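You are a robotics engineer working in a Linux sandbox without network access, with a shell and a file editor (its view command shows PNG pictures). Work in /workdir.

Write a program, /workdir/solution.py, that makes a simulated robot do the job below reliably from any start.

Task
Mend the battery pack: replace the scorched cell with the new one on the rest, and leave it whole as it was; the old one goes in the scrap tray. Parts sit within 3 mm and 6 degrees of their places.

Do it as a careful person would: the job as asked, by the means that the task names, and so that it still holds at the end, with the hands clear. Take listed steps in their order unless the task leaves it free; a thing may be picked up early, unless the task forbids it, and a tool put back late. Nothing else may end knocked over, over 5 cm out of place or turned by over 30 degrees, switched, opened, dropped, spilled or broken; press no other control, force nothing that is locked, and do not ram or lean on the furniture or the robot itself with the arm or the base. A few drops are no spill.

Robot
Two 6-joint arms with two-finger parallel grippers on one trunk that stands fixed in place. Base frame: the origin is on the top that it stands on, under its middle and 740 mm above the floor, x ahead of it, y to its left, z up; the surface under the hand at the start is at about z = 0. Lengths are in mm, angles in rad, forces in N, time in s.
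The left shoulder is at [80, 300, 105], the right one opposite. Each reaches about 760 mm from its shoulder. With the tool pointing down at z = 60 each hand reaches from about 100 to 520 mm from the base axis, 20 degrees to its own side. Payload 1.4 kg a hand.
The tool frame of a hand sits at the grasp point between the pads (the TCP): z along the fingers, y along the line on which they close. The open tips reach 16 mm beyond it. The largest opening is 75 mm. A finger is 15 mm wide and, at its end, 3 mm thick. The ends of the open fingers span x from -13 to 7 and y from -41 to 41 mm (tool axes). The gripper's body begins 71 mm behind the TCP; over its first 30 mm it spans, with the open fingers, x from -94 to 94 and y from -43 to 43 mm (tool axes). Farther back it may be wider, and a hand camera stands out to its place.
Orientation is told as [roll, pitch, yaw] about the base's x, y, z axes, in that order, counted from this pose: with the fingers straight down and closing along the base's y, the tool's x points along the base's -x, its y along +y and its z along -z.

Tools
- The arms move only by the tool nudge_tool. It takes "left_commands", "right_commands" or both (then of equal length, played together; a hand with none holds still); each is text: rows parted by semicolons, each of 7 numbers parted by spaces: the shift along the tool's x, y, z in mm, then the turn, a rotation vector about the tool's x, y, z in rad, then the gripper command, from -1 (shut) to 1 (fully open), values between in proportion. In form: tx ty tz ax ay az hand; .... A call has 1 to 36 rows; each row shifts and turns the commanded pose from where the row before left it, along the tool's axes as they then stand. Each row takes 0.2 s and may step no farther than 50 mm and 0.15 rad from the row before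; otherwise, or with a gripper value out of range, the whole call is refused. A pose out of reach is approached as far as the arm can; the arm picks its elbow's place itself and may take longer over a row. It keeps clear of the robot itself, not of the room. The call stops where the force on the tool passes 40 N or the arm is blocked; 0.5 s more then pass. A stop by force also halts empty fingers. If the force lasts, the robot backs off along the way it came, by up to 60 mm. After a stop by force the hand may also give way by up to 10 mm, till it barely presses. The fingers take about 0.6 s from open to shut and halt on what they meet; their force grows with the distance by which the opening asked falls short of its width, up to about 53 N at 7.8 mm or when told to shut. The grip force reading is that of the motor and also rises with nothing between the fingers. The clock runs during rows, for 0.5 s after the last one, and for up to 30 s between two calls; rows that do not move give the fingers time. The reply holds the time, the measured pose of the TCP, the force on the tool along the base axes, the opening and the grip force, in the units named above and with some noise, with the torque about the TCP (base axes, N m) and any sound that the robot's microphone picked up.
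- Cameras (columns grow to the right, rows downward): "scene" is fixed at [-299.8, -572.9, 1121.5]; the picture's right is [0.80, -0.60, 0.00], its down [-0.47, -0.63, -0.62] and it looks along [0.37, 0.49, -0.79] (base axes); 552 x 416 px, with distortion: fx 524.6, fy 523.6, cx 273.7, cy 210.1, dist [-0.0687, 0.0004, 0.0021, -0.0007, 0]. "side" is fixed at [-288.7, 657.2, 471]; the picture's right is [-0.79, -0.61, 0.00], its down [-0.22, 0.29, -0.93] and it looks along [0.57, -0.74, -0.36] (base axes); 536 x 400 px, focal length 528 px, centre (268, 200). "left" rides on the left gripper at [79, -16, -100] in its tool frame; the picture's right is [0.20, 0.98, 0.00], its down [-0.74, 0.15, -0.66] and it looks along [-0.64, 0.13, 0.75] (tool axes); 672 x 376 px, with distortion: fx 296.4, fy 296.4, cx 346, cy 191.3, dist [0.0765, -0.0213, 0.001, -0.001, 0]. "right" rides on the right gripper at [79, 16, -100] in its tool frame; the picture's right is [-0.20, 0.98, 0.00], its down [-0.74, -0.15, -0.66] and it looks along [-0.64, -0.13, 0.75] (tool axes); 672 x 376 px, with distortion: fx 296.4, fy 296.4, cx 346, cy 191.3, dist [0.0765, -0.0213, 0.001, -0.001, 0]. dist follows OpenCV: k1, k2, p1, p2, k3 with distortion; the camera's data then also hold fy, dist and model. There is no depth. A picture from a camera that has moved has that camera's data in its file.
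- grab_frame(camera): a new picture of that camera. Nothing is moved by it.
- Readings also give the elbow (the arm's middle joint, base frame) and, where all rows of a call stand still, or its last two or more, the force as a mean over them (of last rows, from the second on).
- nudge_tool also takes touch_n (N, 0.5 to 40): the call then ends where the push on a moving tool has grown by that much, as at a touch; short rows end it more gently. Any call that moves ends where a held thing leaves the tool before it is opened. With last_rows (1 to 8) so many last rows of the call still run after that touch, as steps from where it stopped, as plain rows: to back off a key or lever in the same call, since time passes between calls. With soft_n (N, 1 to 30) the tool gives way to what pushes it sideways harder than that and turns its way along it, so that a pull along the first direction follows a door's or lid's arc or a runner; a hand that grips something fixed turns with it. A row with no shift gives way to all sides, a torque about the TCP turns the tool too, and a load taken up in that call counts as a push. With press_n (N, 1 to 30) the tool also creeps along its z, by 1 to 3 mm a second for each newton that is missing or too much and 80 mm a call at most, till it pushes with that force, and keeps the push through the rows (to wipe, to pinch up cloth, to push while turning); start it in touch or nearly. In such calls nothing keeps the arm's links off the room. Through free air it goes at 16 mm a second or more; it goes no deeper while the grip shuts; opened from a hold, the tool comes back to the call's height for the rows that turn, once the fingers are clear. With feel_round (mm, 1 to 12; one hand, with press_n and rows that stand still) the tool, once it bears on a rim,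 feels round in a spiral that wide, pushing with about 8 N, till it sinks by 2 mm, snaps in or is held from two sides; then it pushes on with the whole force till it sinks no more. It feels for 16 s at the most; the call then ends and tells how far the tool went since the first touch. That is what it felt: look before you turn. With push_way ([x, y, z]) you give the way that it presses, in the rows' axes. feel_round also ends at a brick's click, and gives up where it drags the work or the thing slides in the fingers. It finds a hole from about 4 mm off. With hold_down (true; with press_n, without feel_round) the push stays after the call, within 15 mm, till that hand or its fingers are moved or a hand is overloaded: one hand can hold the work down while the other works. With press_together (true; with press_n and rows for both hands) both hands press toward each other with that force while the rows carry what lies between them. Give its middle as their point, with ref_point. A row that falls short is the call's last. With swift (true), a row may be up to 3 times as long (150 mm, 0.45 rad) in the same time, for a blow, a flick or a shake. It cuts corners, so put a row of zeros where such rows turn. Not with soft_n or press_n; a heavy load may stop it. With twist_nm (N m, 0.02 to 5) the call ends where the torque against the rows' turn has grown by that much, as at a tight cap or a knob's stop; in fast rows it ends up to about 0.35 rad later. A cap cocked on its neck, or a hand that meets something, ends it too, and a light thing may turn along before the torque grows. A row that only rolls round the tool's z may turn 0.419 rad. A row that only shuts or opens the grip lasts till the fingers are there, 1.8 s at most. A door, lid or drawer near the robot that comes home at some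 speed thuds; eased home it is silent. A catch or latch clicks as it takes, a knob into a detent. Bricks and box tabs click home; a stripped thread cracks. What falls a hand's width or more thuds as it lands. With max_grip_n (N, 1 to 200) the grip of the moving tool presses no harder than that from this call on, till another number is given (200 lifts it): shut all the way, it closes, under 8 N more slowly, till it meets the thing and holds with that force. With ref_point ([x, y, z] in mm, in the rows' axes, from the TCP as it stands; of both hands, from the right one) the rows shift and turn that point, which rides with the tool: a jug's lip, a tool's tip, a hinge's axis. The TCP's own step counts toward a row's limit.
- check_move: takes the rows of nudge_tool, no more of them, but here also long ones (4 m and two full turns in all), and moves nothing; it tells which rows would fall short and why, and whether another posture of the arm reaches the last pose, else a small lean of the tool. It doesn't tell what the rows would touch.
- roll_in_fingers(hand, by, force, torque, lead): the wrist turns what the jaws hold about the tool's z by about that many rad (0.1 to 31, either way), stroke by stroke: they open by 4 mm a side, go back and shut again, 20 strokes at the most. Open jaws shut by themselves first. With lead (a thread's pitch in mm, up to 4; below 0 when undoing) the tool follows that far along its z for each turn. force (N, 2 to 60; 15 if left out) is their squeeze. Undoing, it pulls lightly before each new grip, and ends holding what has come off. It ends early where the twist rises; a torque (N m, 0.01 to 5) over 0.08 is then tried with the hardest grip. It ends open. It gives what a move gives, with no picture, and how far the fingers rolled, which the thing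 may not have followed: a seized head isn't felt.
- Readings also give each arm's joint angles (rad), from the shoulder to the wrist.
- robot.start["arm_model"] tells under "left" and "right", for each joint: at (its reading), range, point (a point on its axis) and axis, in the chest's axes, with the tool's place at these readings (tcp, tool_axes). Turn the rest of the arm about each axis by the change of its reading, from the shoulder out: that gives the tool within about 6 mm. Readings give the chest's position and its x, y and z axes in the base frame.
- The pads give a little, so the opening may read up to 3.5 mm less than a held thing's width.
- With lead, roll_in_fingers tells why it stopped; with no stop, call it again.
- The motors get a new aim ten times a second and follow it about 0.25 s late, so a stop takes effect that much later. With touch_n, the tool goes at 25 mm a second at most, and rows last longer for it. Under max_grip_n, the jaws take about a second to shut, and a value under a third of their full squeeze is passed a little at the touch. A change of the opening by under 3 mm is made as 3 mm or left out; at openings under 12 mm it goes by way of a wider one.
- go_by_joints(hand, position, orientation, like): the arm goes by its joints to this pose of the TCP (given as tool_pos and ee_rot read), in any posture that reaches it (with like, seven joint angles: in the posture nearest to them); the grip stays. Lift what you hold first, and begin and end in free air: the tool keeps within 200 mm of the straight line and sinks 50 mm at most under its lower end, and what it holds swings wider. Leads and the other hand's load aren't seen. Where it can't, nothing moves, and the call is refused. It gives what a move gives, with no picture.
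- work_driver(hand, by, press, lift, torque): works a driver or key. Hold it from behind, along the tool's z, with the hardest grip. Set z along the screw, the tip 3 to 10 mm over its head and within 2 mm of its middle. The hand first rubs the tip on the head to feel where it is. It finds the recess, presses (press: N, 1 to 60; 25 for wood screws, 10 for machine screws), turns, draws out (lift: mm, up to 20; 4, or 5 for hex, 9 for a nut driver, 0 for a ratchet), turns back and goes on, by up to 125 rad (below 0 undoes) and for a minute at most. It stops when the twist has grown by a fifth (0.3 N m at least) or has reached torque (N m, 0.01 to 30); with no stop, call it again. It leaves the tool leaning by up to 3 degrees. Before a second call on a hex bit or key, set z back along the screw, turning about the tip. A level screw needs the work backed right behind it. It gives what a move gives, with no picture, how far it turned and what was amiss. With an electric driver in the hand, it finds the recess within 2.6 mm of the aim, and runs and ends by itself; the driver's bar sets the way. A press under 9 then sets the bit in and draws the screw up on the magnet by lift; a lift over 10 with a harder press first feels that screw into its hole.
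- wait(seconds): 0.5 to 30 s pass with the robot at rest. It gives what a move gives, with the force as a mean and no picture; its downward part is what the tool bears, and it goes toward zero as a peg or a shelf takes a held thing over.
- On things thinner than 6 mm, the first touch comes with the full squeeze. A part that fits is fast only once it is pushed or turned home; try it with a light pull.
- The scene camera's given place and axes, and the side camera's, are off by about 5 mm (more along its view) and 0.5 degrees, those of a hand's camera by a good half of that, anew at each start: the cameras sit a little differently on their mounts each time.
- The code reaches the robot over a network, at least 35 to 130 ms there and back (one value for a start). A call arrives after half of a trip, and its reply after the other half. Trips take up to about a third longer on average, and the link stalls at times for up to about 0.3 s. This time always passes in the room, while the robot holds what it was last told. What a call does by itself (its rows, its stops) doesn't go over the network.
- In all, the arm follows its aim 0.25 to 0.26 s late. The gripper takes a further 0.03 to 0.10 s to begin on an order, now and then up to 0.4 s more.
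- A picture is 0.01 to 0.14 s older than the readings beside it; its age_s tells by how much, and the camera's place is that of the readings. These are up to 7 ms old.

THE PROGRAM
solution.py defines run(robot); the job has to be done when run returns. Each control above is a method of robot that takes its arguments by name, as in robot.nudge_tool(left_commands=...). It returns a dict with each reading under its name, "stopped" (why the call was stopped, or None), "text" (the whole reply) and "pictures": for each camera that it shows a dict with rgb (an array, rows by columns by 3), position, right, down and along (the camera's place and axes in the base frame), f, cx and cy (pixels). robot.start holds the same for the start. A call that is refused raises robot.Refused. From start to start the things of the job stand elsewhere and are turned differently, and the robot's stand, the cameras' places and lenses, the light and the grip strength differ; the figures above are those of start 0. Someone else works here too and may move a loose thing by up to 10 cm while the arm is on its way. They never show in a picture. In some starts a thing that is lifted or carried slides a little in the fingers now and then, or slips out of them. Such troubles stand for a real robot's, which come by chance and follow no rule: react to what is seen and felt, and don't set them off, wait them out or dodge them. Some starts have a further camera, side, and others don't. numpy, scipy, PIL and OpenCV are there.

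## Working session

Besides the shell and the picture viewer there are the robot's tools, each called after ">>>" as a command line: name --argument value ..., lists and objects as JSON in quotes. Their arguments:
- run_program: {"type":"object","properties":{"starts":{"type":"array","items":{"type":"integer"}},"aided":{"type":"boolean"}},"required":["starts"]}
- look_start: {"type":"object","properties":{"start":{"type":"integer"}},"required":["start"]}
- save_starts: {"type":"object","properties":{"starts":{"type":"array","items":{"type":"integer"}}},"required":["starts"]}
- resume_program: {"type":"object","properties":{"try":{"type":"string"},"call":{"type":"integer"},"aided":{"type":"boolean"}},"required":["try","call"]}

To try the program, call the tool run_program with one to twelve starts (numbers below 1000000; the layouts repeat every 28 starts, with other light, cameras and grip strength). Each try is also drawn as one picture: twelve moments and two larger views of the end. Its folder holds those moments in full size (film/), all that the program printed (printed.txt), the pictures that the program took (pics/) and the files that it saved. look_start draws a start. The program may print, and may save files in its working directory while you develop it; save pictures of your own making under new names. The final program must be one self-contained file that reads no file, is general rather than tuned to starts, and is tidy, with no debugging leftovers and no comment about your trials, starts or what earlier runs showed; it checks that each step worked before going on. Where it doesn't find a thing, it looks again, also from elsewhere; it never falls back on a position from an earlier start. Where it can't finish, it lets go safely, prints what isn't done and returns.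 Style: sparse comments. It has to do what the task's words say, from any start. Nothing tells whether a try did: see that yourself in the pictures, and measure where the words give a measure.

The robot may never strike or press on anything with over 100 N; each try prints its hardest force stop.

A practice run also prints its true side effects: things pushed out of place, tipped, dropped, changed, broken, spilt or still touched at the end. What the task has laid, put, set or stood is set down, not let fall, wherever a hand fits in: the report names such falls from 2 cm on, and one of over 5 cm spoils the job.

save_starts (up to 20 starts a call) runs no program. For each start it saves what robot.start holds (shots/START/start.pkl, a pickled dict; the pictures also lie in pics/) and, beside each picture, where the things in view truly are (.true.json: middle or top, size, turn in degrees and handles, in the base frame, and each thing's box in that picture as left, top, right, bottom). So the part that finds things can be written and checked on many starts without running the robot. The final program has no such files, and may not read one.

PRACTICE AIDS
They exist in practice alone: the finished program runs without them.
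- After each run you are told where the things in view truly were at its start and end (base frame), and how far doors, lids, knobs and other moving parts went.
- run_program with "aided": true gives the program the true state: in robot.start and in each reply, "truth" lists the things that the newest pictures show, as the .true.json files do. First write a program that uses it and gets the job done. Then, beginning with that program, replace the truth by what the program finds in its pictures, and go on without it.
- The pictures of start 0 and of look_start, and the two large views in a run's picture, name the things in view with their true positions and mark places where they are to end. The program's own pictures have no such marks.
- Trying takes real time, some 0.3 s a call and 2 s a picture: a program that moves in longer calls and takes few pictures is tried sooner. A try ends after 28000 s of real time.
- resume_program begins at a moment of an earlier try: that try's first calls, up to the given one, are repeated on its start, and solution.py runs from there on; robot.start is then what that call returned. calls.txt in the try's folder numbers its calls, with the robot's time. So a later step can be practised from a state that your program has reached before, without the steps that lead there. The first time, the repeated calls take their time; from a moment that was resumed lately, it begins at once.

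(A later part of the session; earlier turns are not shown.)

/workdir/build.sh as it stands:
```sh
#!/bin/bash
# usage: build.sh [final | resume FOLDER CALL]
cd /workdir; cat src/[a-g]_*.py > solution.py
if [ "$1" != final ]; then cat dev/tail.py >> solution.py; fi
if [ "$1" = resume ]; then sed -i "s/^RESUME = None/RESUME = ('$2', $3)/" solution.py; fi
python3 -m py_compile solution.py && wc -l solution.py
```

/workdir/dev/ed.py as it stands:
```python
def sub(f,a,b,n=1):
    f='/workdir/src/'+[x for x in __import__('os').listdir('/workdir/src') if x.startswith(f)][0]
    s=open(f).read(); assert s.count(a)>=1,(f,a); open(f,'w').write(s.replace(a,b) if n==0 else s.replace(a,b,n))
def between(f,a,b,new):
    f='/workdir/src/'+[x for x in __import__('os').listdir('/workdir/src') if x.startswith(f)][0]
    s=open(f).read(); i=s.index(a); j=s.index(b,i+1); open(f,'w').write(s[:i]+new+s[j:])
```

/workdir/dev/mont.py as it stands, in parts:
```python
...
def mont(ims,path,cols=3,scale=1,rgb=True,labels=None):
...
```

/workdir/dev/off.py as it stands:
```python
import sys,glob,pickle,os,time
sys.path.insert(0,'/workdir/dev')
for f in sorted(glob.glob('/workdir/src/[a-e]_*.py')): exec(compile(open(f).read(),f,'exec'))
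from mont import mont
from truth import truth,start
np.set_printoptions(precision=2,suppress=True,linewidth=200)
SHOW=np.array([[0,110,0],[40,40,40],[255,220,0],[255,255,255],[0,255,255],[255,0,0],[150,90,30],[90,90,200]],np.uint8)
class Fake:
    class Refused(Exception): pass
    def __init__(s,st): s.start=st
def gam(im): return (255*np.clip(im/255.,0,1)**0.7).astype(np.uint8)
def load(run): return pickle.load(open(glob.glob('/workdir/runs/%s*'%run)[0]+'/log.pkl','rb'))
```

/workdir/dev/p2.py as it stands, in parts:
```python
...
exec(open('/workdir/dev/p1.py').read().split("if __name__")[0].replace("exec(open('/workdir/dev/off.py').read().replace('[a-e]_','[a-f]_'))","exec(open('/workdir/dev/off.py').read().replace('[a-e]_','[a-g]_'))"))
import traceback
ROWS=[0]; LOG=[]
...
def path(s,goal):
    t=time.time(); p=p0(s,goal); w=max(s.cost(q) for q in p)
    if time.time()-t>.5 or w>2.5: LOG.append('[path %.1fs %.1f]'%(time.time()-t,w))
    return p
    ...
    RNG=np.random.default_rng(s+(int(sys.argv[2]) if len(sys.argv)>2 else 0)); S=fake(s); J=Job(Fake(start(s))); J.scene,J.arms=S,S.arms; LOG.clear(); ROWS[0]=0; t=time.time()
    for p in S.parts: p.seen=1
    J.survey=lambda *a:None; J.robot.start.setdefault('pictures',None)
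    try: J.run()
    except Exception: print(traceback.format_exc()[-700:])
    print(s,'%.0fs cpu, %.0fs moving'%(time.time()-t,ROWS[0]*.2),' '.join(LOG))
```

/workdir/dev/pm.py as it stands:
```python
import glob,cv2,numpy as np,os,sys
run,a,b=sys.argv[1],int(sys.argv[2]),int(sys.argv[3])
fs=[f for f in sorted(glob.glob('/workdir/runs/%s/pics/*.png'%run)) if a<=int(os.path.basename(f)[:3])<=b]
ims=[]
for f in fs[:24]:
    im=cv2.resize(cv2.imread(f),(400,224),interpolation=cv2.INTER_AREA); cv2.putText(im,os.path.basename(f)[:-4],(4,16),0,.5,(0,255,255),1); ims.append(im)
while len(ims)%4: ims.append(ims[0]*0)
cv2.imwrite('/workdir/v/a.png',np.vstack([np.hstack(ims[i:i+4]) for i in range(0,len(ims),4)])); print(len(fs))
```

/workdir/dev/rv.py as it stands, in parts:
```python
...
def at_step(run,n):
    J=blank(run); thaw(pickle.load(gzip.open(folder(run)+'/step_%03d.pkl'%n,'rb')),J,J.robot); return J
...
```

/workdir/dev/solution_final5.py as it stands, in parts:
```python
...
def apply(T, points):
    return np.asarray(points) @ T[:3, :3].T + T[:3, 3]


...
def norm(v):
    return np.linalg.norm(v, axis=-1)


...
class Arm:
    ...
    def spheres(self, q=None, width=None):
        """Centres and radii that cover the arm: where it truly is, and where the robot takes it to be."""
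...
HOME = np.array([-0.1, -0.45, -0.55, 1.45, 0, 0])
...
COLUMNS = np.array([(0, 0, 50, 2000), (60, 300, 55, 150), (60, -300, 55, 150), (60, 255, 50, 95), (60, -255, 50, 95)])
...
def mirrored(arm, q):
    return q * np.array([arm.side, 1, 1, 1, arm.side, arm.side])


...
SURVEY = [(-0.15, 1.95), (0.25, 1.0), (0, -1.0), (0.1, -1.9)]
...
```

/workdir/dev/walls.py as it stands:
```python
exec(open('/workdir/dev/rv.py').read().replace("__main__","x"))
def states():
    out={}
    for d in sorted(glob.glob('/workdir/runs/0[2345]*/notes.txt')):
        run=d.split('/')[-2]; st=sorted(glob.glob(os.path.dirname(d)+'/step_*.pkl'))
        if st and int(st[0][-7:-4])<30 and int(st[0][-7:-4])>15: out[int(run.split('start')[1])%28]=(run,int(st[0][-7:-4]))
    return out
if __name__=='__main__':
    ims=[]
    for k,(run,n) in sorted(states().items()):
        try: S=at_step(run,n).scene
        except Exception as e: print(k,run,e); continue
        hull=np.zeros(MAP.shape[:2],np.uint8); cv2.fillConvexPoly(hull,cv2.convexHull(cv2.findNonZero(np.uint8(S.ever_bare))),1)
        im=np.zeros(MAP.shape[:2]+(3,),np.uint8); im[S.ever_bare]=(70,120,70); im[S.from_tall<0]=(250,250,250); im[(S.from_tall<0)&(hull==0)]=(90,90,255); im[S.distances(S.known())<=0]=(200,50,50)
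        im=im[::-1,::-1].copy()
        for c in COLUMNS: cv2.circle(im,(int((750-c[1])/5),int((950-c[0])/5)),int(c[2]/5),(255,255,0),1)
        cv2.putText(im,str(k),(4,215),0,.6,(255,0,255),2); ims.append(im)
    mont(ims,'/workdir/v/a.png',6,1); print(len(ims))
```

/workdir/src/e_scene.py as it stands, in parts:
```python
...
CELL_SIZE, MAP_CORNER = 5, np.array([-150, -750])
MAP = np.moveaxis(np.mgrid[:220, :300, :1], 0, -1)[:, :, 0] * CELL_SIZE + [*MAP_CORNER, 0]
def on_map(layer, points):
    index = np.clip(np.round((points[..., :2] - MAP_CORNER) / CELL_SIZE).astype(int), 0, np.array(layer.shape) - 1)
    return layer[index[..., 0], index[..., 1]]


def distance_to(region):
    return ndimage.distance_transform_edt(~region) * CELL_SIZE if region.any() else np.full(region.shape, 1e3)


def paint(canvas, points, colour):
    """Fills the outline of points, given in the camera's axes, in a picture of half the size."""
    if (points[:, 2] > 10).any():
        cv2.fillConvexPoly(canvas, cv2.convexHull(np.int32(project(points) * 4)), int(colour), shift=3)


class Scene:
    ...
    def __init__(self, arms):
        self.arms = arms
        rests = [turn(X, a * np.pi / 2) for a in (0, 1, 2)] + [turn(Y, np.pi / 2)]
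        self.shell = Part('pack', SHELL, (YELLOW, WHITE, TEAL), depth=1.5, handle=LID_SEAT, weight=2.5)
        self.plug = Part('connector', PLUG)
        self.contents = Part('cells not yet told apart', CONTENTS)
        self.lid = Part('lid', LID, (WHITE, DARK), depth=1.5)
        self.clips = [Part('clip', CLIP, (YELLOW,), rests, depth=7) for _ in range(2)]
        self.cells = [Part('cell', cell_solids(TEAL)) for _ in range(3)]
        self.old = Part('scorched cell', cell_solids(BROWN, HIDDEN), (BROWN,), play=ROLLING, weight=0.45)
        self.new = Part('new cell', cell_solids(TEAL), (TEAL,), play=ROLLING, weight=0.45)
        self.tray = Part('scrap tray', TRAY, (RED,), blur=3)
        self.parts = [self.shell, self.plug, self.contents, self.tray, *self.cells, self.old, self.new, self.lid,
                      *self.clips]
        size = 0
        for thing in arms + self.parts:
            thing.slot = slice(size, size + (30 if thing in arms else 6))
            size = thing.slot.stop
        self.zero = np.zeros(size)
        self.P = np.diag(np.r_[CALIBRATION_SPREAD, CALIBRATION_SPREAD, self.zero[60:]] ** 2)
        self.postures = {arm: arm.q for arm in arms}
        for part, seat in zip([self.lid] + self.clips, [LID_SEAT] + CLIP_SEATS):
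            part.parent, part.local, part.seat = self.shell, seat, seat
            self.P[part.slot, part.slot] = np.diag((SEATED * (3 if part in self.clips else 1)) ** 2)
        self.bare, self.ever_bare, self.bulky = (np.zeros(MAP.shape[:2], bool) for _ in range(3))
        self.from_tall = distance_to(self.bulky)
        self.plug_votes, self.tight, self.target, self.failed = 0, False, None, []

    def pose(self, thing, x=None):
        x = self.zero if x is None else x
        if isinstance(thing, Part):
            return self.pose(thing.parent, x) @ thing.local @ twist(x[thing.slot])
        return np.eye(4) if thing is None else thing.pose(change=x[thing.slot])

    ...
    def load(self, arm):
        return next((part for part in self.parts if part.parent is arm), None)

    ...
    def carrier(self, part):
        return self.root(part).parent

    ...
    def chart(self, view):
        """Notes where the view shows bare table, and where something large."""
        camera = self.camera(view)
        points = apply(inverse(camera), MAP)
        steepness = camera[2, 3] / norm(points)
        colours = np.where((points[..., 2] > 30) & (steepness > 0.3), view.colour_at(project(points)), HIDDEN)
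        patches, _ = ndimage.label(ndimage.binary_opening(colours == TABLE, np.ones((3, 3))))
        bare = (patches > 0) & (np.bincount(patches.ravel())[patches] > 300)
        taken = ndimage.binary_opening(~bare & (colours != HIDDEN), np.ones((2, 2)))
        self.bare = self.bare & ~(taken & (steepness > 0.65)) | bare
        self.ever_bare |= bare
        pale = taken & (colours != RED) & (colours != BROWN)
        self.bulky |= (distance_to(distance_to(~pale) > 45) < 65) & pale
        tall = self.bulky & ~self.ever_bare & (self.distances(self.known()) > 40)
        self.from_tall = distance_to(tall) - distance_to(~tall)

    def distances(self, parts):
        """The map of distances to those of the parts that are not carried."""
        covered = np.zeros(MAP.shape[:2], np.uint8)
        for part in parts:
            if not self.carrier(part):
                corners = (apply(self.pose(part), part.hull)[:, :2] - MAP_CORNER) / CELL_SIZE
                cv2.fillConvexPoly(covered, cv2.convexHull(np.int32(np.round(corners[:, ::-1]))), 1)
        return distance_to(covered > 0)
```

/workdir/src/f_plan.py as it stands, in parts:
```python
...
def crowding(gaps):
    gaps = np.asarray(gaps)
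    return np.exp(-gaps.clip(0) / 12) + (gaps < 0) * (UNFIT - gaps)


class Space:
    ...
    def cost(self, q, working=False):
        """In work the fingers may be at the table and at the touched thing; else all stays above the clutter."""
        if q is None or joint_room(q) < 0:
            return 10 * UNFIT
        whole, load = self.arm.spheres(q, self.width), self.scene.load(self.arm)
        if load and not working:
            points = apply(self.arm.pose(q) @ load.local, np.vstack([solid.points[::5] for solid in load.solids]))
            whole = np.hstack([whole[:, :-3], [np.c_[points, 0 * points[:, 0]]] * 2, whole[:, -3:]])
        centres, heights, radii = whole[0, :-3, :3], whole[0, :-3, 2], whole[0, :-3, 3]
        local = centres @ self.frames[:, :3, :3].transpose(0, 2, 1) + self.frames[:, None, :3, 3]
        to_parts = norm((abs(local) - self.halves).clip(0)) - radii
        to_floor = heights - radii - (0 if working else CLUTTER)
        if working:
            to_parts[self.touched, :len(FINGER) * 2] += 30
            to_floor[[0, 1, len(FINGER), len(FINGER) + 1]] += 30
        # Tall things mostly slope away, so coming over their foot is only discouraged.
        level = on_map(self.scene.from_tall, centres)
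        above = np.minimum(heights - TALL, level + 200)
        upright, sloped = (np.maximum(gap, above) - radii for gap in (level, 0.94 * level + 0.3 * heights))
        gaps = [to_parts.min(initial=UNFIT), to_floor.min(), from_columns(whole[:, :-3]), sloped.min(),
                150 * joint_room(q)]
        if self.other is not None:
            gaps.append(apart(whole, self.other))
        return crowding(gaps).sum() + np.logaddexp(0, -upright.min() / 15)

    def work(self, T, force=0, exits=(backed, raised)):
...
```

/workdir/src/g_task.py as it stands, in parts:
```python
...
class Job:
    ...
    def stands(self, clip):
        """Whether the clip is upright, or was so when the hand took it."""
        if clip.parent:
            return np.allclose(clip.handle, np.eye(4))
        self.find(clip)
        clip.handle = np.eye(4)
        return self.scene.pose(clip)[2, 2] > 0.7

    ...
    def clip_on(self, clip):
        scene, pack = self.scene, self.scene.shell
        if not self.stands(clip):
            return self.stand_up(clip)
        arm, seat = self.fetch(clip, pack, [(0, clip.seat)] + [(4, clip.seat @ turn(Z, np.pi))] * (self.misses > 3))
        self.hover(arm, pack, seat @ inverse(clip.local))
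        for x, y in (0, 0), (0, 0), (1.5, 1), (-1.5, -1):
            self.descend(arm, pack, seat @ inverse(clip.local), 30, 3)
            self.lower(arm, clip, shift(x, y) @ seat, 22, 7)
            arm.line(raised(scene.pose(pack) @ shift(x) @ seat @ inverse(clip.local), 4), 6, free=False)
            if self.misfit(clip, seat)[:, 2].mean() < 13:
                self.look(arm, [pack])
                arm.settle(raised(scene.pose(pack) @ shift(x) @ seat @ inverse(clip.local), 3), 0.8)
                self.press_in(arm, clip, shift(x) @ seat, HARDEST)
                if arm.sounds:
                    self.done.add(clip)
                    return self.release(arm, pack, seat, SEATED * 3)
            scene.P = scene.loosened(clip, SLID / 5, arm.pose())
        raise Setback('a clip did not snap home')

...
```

View /workdir/runs/058_start3033/film.png

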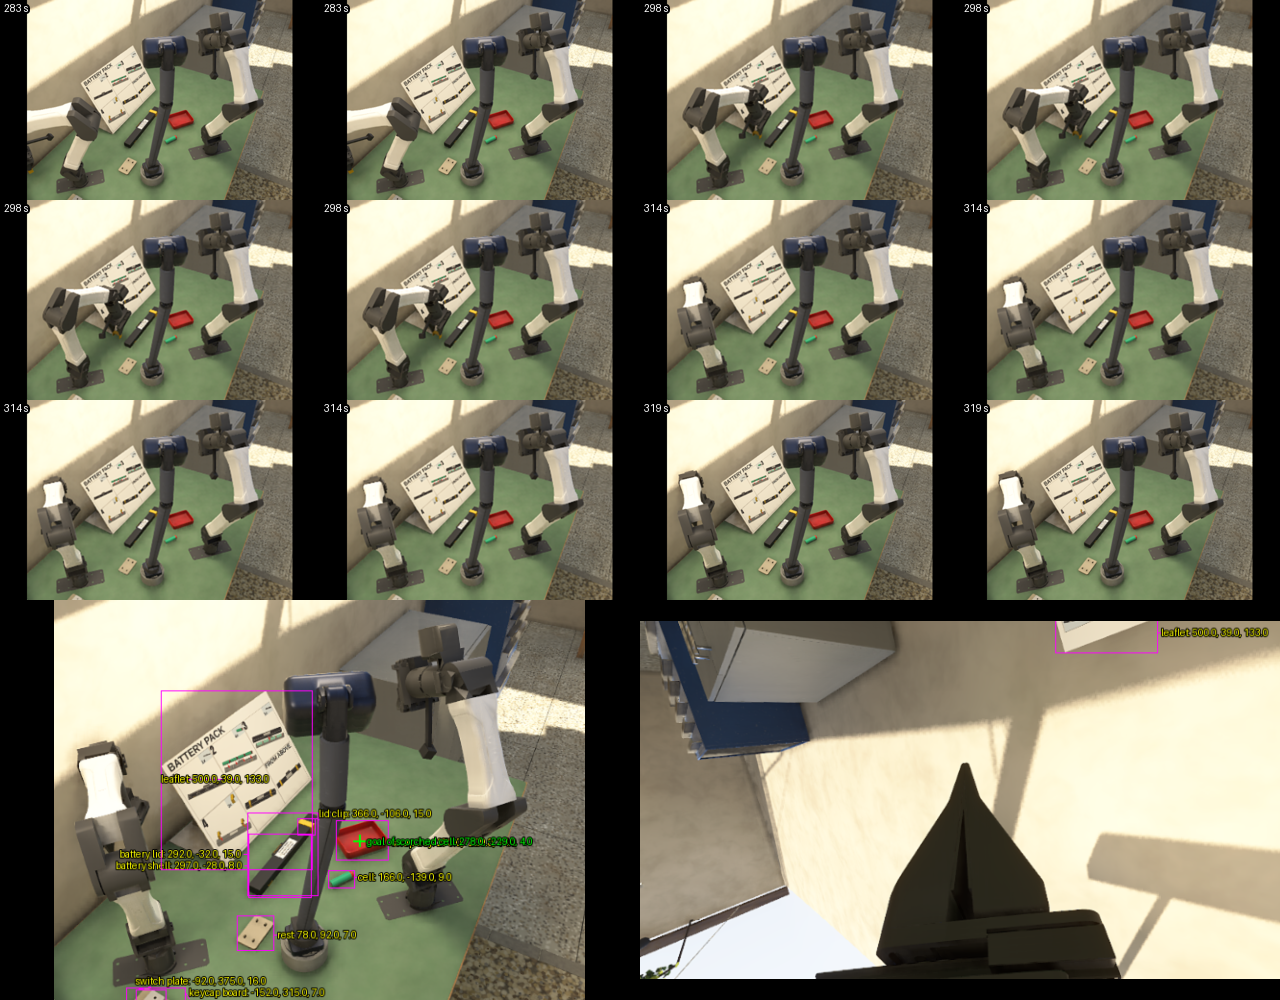

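```bash
cd /workdir && cat > /tmp/t.py <<'E'
exec(open('/workdir/dev/walls.py').read().replace("if __name__=='__main__':","if 0:"))
def beyond(S):
    hull=np.zeros(MAP.shape[:2],np.uint8); cv2.fillConvexPoly(hull,cv2.convexHull(cv2.findNonZero(np.uint8(S.ever_bare))),1)
    w=(S.from_tall<0)&(hull==0)&(MAP[...,0]>100); return distance_to(w)-distance_to(~w)
for k,(run,n) in sorted(states().items()):
    S=at_step(run,n).scene; W=beyond(S); out=[]
    for a in S.arms:
        for q in [HOME]+[np.r_[-0.65, -0.25, -0.27, 1.48, w] for w in SURVEY]:
            B=a.spheres(mirrored(a,q),0)[0][:-3]; out.append(int((on_map(W,B[:,:3])-B[:,3]).min()))
    if min(out)<80: print(k,out)
E
python3 /tmp/t.py
```

```text
9 [99, 62, 80, 138, 127, 470, 360, 371, 371, 355]
11 [492, 404, 433, 451, 444, 71, 72, 72, 72, 72]
19 [195, 183, 183, 183, 183, 116, 76, 108, 117, 117]
21 [27, 48, 34, 48, 48, 106, 96, 96, 96, 96]
```

```bash
cd /workdir && python3 - <<'E'
exec(open('/workdir/dev/ed.py').read())
sub('e','''def paint(canvas''','''def covering(points):
    """The convex region of the map round the points."""
    region, cells = np.zeros(MAP.shape[:2], np.uint8), np.round((points[:, :2] - MAP_CORNER) / CELL_SIZE)
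    if len(points):
        cv2.fillConvexPoly(region, cv2.convexHull(np.int32(cells[:, ::-1])), 1)
    return region > 0


def paint(canvas''')
sub('e','self.from_tall = distance_to(self.bulky)','self.from_tall = self.from_wall = distance_to(self.bulky)')
sub('e','''        self.from_tall = distance_to(tall) - distance_to(~tall)
''','''        self.from_tall = distance_to(tall) - distance_to(~tall)
        self.from_wall = distance_to(tall & ~covering(MAP[self.ever_bare]) & (MAP[..., 0] > 100))
''')
s=open('/workdir/src/e_scene.py').read(); i=s.index("        covered = np.zeros(MAP.shape[:2], np.uint8)")
open('/workdir/src/e_scene.py','w').write(s[:i]+'''        covered = np.zeros(MAP.shape[:2], bool)
        for part in parts:
            if not self.carrier(part):
                covered |= covering(apply(self.pose(part), part.hull))
        return distance_to(covered)


''')
sub('f','''        return crowding(gaps).sum() + np.logaddexp(0, -upright.min() / 15)
''','''        # Beyond the table's edge there may be a wall or just the floor.
        at_wall = np.interp((on_map(self.scene.from_wall, centres) - radii).min(), (16, 30), (6, 0))
        return crowding(gaps).sum() + np.logaddexp(0, -upright.min() / 15) + at_wall
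''')
s=open('/workdir/dev/p2.py').read()
if 'REALMAP' not in s:
    s=s.replace("    for p in S.parts: p.seen=1\n","""    for p in S.parts: p.seen=1
    M=pickle.load(open('/workdir/dev/maps.pkl','rb'))[s%28] # REALMAP
    S.bare,S.ever_bare,S.from_tall=M
    if not os.environ.get('NOWALL'): S.from_wall=distance_to((S.from_tall<0)&~covering(MAP[S.ever_bare])&(MAP[...,0]>100))
""").replace("import traceback","import traceback,pickle")
    open('/workdir/dev/p2.py','w').write(s)
E
tail -c 300 src/e_scene.py | cat -A | tail -5; head -3 src/f_plan.py
cat > /tmp/t.py <<'E'
exec(open('/workdir/dev/walls.py').read().replace("if __name__=='__main__':","if 0:"))
out={}
for k,(run,n) in states().items(): S=at_step(run,n).scene; out[k]=(S.bare,S.ever_bare,S.from_tall)
pickle.dump(out,open('/workdir/dev/maps.pkl','wb'))
E
python3 /tmp/t.py; export OMP_NUM_THREADS=1 OPENBLAS_NUM_THREADS=1; (NOWALL=1 python3 dev/p2.py "[21,9,3,14]" > /tmp/a.txt 2>&1 & python3 dev/p2.py "[21,9,3,14]" > /tmp/b.txt 2>&1; wait); cat /tmp/a.txt; echo; cat /tmp/b.txt
```

```text
            if not self.carrier(part):$
                covered |= covering(apply(self.pose(part), part.hull))$
        return distance_to(covered)$
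$
$
# ---------------------------------------------------------------- planning

HOME = np.array([-0.1, -0.45, -0.55, 1.45, 0, 0])
The pack is mended.
21 59s cpu, 280s moving pac:l(+8) >195,-50|45 pressr(-19,-0) @25 -34N cli:l(+24) 28N >335,190|45 pressl(+29,-0) @-11 -35N cli:r(-8) 35N >235,-190|45 lid:l(+0) >155,110|67 pressl(+29,+0) @-13 -35N sco:r(+8) 35N >350,-98|-175 new:r(+33,+15) >395,30|-141 new:l(-16) lid:l(+0) cli:r(+8) cli:l(-8) pac:l(+8) >377,64|174
The pack is mended.
9 71s cpu, 268s moving pac:l(-8) >255,-10|-45 pressl(-18,+7) @24 -35N cli:r(+24) 33N >415,-230|-68 pressr(+27,+10) @-25 -35N cli:l(-16) 35N >235,250|-68 lid:r(-0) >255,-430|-45 pressl(-18,+7) @33 -32N sco:r(+24) 33N >278,-229|127 new:l(-16) lid:r(-0) cli:l(-16) cli:r(+8) pac:l(-16) >353,-54|-47
The pack is mended.
3 60s cpu, 278s moving pac:r(-0) >215,-70|135 pressl(+18,-6) @-37 -30N cli:r(-24) 33N >315,-270|135 pressr(-27,-9) @12 -35N cli:l(+8) 35N >295,-10|135 lid:r(+0) >255,-350|135 pressr(-27,-9) @13 -35N sco:l(+8) 35N >175,-150|135 sco:r(-8) >494,-271|-35 new:r(-8) lid:r(+0) cli:r(+0) cli:l(+0) pac:r(-0) >250,-128|-3
The pack is mended.
14 62s cpu, 262s moving pac:r(-8) >235,-70|112 pressr(-27,-9) @25 -35N cli:l(+24) 31N >215,310|112 [path 0.6s 0.9] pressl(+9,-3) @-38 [path 0.6s 1.4] -29N cli:r(-40) 24N >295,-310|90 lid:r(-8) >235,-430|112 pressl(+18,-6) @-43 -25N sco:r(-24) 31N >473,-271|96 new:l(+16) lid:r(-8) cli:r(-0) cli:l(+8) pac:r(-8) >278,-110|-13

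The pack is mended.
21 58s cpu, 282s moving pac:l(+8) [path 0.0s 6.7] >195,-50|45 pressr(-19,-0) @25 -34N cli:l(+24) [path 0.0s 2.8] 28N >355,190|45 pressl(+29,-0) @-11 -35N cli:r(-8) 35N >235,-190|45 lid:l(+0) >215,190|45 pressl(+29,+0) @-13 -35N sco:r(+8) 35N >350,-98|-175 new:r(+33,+15) >395,30|-141 new:l(-16) [path 0.0s 2.6] lid:l(+0) cli:r(+8) cli:l(-8) [path 0.1s 4.7] pac:l(+8) >377,64|174 [path 0.0s 2.5]
The pack is mended.
9 71s cpu, 268s moving pac:l(-8) >255,-10|-45 pressl(-18,+7) @24 -35N cli:r(+24) 33N >415,-230|-68 pressr(+27,+10) @-25 -35N cli:l(-16) 35N >235,250|-68 lid:r(-0) >255,-430|-45 pressl(-18,+7) @33 -32N sco:r(+24) 33N >278,-229|127 new:l(-16) lid:r(-0) cli:l(-16) cli:r(+8) pac:l(-16) >353,-54|-47
The pack is mended.
3 59s cpu, 277s moving pac:r(-0) >215,-70|135 pressl(+18,-6) @-37 -30N cli:r(-24) 33N >315,-270|135 pressr(-27,-9) @12 -35N cli:l(+8) 35N >295,-10|135 lid:r(+0) >255,-350|135 pressr(-27,-9) @13 -35N sco:l(+8) 35N >175,-150|135 sco:r(-8) >494,-271|-35 new:r(-8) lid:r(+0) cli:r(+0) cli:l(+0) pac:r(-0) >250,-128|-3
The pack is mended.
14 57s cpu, 257s moving pac:r(-8) >235,-70|112 pressr(-27,-9) @25 -35N cli:l(+24) [path 0.5s 1.1] 31N >195,230|90 [path 0.6s 0.8] pressl(+9,-3) @-38 -29N cli:r(-40) 24N >295,-310|90 lid:r(-8) >235,-430|112 pressl(+18,-6) @-43 -25N sco:r(-24) 31N >473,-271|96 new:l(+16) lid:r(-8) cli:r(-0) cli:l(+16) pac:r(-8) >278,-110|-13
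```

```bash
cd /workdir && python3 - <<'E'
exec(open('/workdir/dev/ed.py').read())
between('e','def covering(points):','def paint(canvas','''def walls(bare, tall):
    """What lies beyond those edges of the table along which something tall stands."""
    tall, wall = tall & (MAP[..., 0] > 100), np.zeros_like(tall)
    corners = cv2.convexHull(np.float32(MAP[bare][:, :2]))[:, 0] if bare.any() else np.zeros((0, 2))
    for start, end in zip(corners, np.roll(corners, -1, 0)):
        outward = (end - start)[::-1] * [1, -1] / norm(end - start)
        if on_map(tall, np.linspace(start, end) - 70 * outward).mean() * norm(end - start) > 200:
            wall |= (MAP[..., :2] - start) @ outward > 0
    return wall & tall


''')
sub('e','distance_to(tall & ~covering(MAP[self.ever_bare]) & (MAP[..., 0] > 100))','distance_to(walls(self.ever_bare, tall))')
sub('e','''        covered = np.zeros(MAP.shape[:2], bool)
        for part in parts:
            if not self.carrier(part):
                covered |= covering(apply(self.pose(part), part.hull))
        return distance_to(covered)
''','''        covered = np.zeros(MAP.shape[:2], np.uint8)
        for part in parts:
            if not self.carrier(part):
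                corners = (apply(self.pose(part), part.hull)[:, :2] - MAP_CORNER) / CELL_SIZE
                cv2.fillConvexPoly(covered, cv2.convexHull(np.int32(np.round(corners[:, ::-1]))), 1)
        return distance_to(covered > 0)
''')
sub('f','''        # Beyond the table's edge there may be a wall or just the floor.
        at_wall = np.interp((on_map(self.scene.from_wall, centres) - radii).min(), (16, 30), (6, 0))
''','''        at_wall = np.interp((on_map(self.scene.from_wall, centres) - radii).min(), (0, 16, 30), (12, 5, 0))
''')
s=open('/workdir/dev/p2.py').read().replace("(S.from_tall<0)&~covering(MAP[S.ever_bare])&(MAP[...,0]>100)","walls(S.ever_bare,S.from_tall<0)"); open('/workdir/dev/p2.py','w').write(s)
E
cat > /tmp/t.py <<'E'
exec(open('/workdir/dev/walls.py').read().replace("if __name__=='__main__':","if 0:"))
ims=[]; L=[v for k,v in sorted(states().items())]
for d in sorted(glob.glob('/workdir/runs/0[2345]*/notes.txt')):
    run=d.split('/')[-2]; st=sorted(glob.glob(os.path.dirname(d)+'/step_*.pkl'))
    if st and int(run.split('start')[1])%28 in (21,9,3) and int(run[:3])>29 and (run,int(st[0][-7:-4])) not in L: L.append((run,int(st[-1][-7:-4])))
for run,n in L[:42]:
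    try: S=at_step(run,n).scene
    except Exception as e: continue
    im=np.zeros(MAP.shape[:2]+(3,),np.uint8); im[S.ever_bare]=(70,120,70); im[S.from_tall<0]=(250,250,250); im[walls(S.ever_bare,S.from_tall<0)]=(90,90,255)
    im=im[::-1,::-1].copy()
    for c in COLUMNS: cv2.circle(im,(int((750-c[1])/5),int((950-c[0])/5)),int(c[2]/5),(255,255,0),1)
    cv2.putText(im,run,(4,215),0,.6,(255,0,255),2); ims.append(im)
mont(ims,'/workdir/v/a.png',7,.7); print(len(L))
E
python3 /tmp/t.py
```

```text
38
```

View /workdir/v/a.png

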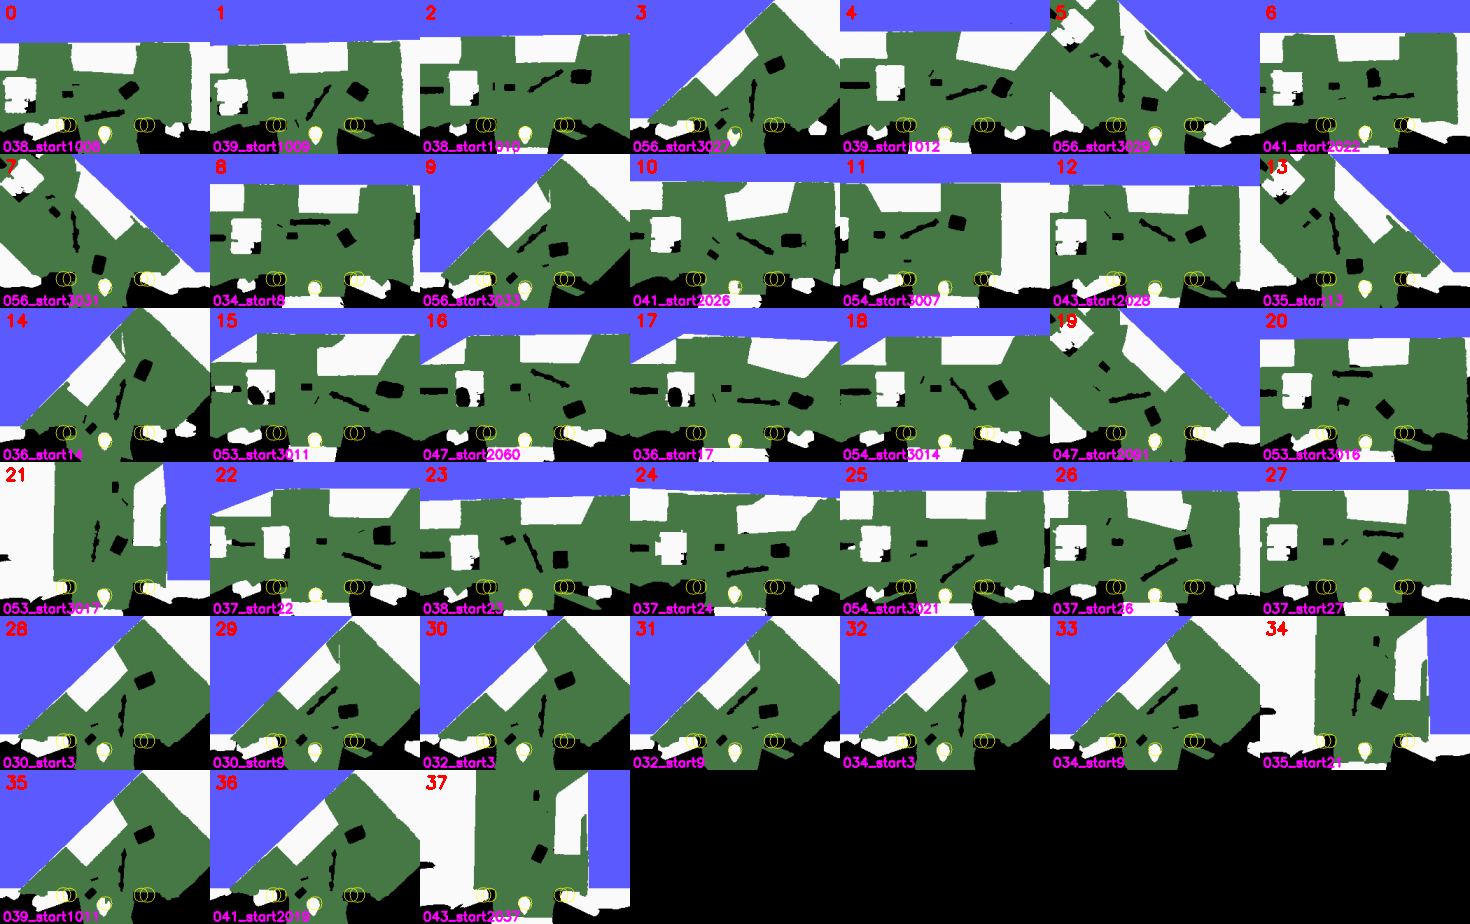

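```bash
cd /workdir && python3 - <<'E'
exec(open('/workdir/dev/ed.py').read())
between('e','def walls(bare','def paint(canvas','''def walls(bare, tall):
    """What lies beyond those edges of the table along which something tall stands, ahead of the robot."""
    tall, wall = tall & (MAP[..., 0] > 100), np.zeros_like(tall)
    corners = cv2.convexHull(np.float32(MAP[bare][:, :2]))[:, 0] if bare.any() else np.zeros((0, 2))
    for start, end in zip(corners, np.roll(corners, -1, 0)):
        outward = (end - start)[::-1] * [1, -1] / norm(end - start)
        if on_map(tall, np.linspace(start, end) - 70 * outward).mean() * norm(end - start) > 200:
            wall |= (MAP[..., :2] - start) @ outward > 0
    return wall


''')
E
ls runs/055_start3029/pics/*.png | xargs -n1 basename | tr '\n' ' ' | sed 's/.png//g'; python3 dev/pm.py 055_start3029 335 440
```

```text
000_left 000_right 000_scene 000_side 008_left 010_left 013_left 015_left 020_right 022_right 025_right 027_right 031_left 034_left 036_left 044_left 050_left 053_left 055_left 060_right 062_right 077_left 084_right 087_right 089_right 096_right 101_right 105_right 107_right 116_left 119_left 130_right 133_left 139_left 142_left 145_left 150_left 156_left 159_right 161_right 164_right 166_right 176_left 178_left 189_right 193_left 198_left 200_left 202_left 213_left 215_left 231_left 234_left 236_left 242_left 250_left 257_left 259_left 267_left 269_left 271_left 273_left 278_left 291_right 293_right 295_right 297_right 299_right 301_right 303_right 313_right 318_right 320_right 322_right 335_left 337_left 339_left 350_left 352_left 365_left 374_left 384_left 396_left 398_left 403_left 409_left 411_left 13
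```

View /workdir/v/a.png

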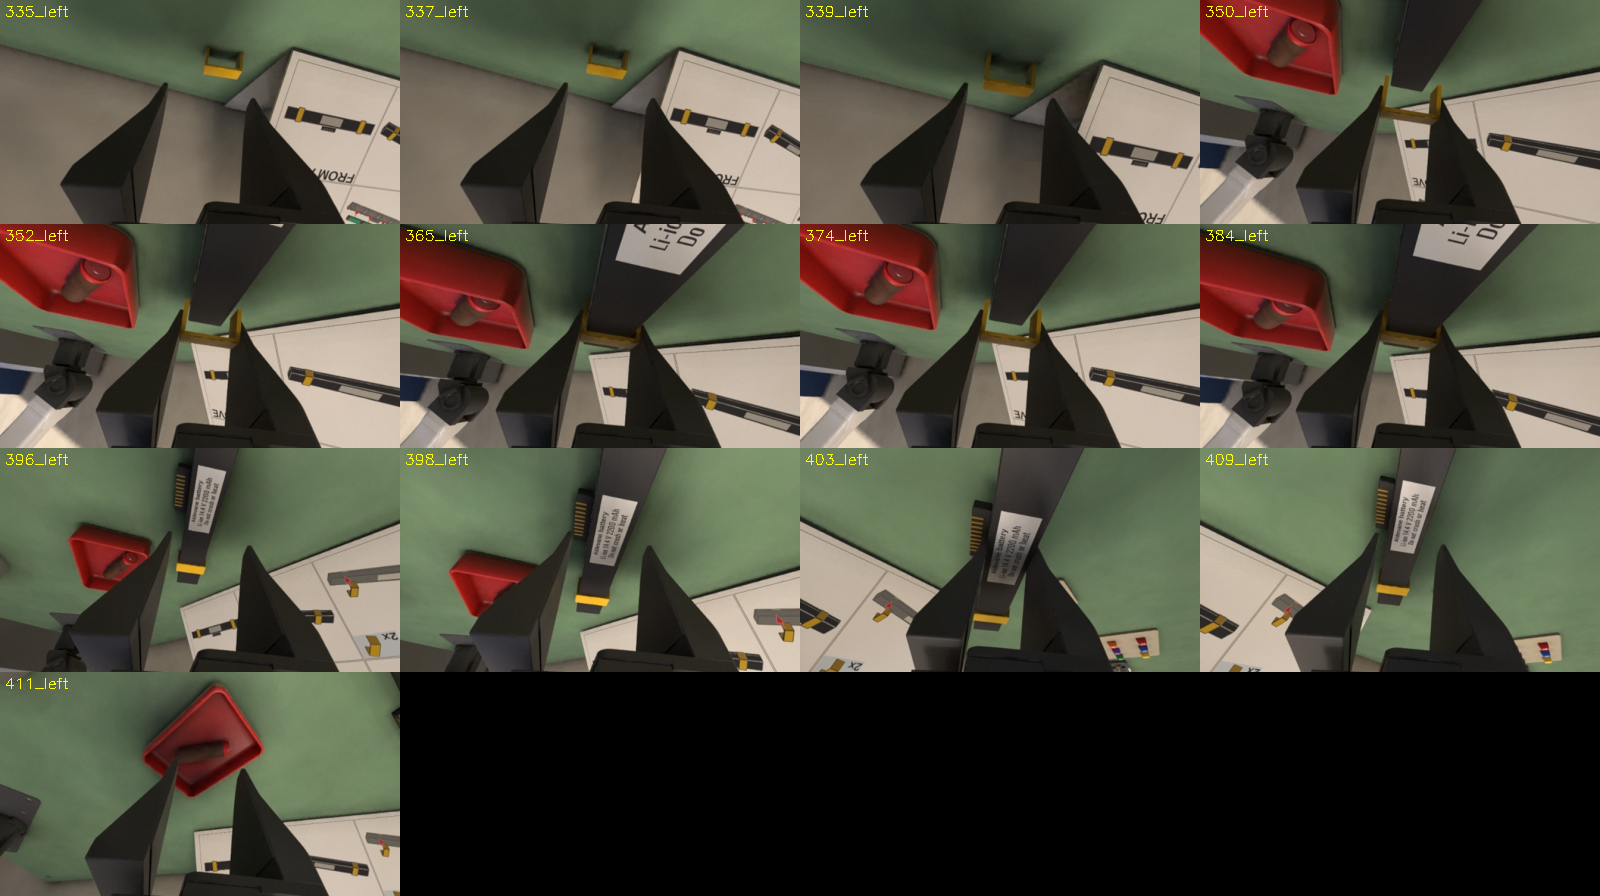

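```bash
cd /workdir && python3 - <<'E'
exec(open('/workdir/dev/ed.py').read())
sub('g','(self.misses > 3))','(self.misses > 6))')
E
./build.sh && awk 'length>120' src/*.py
```

```text
2106 solution.py
```

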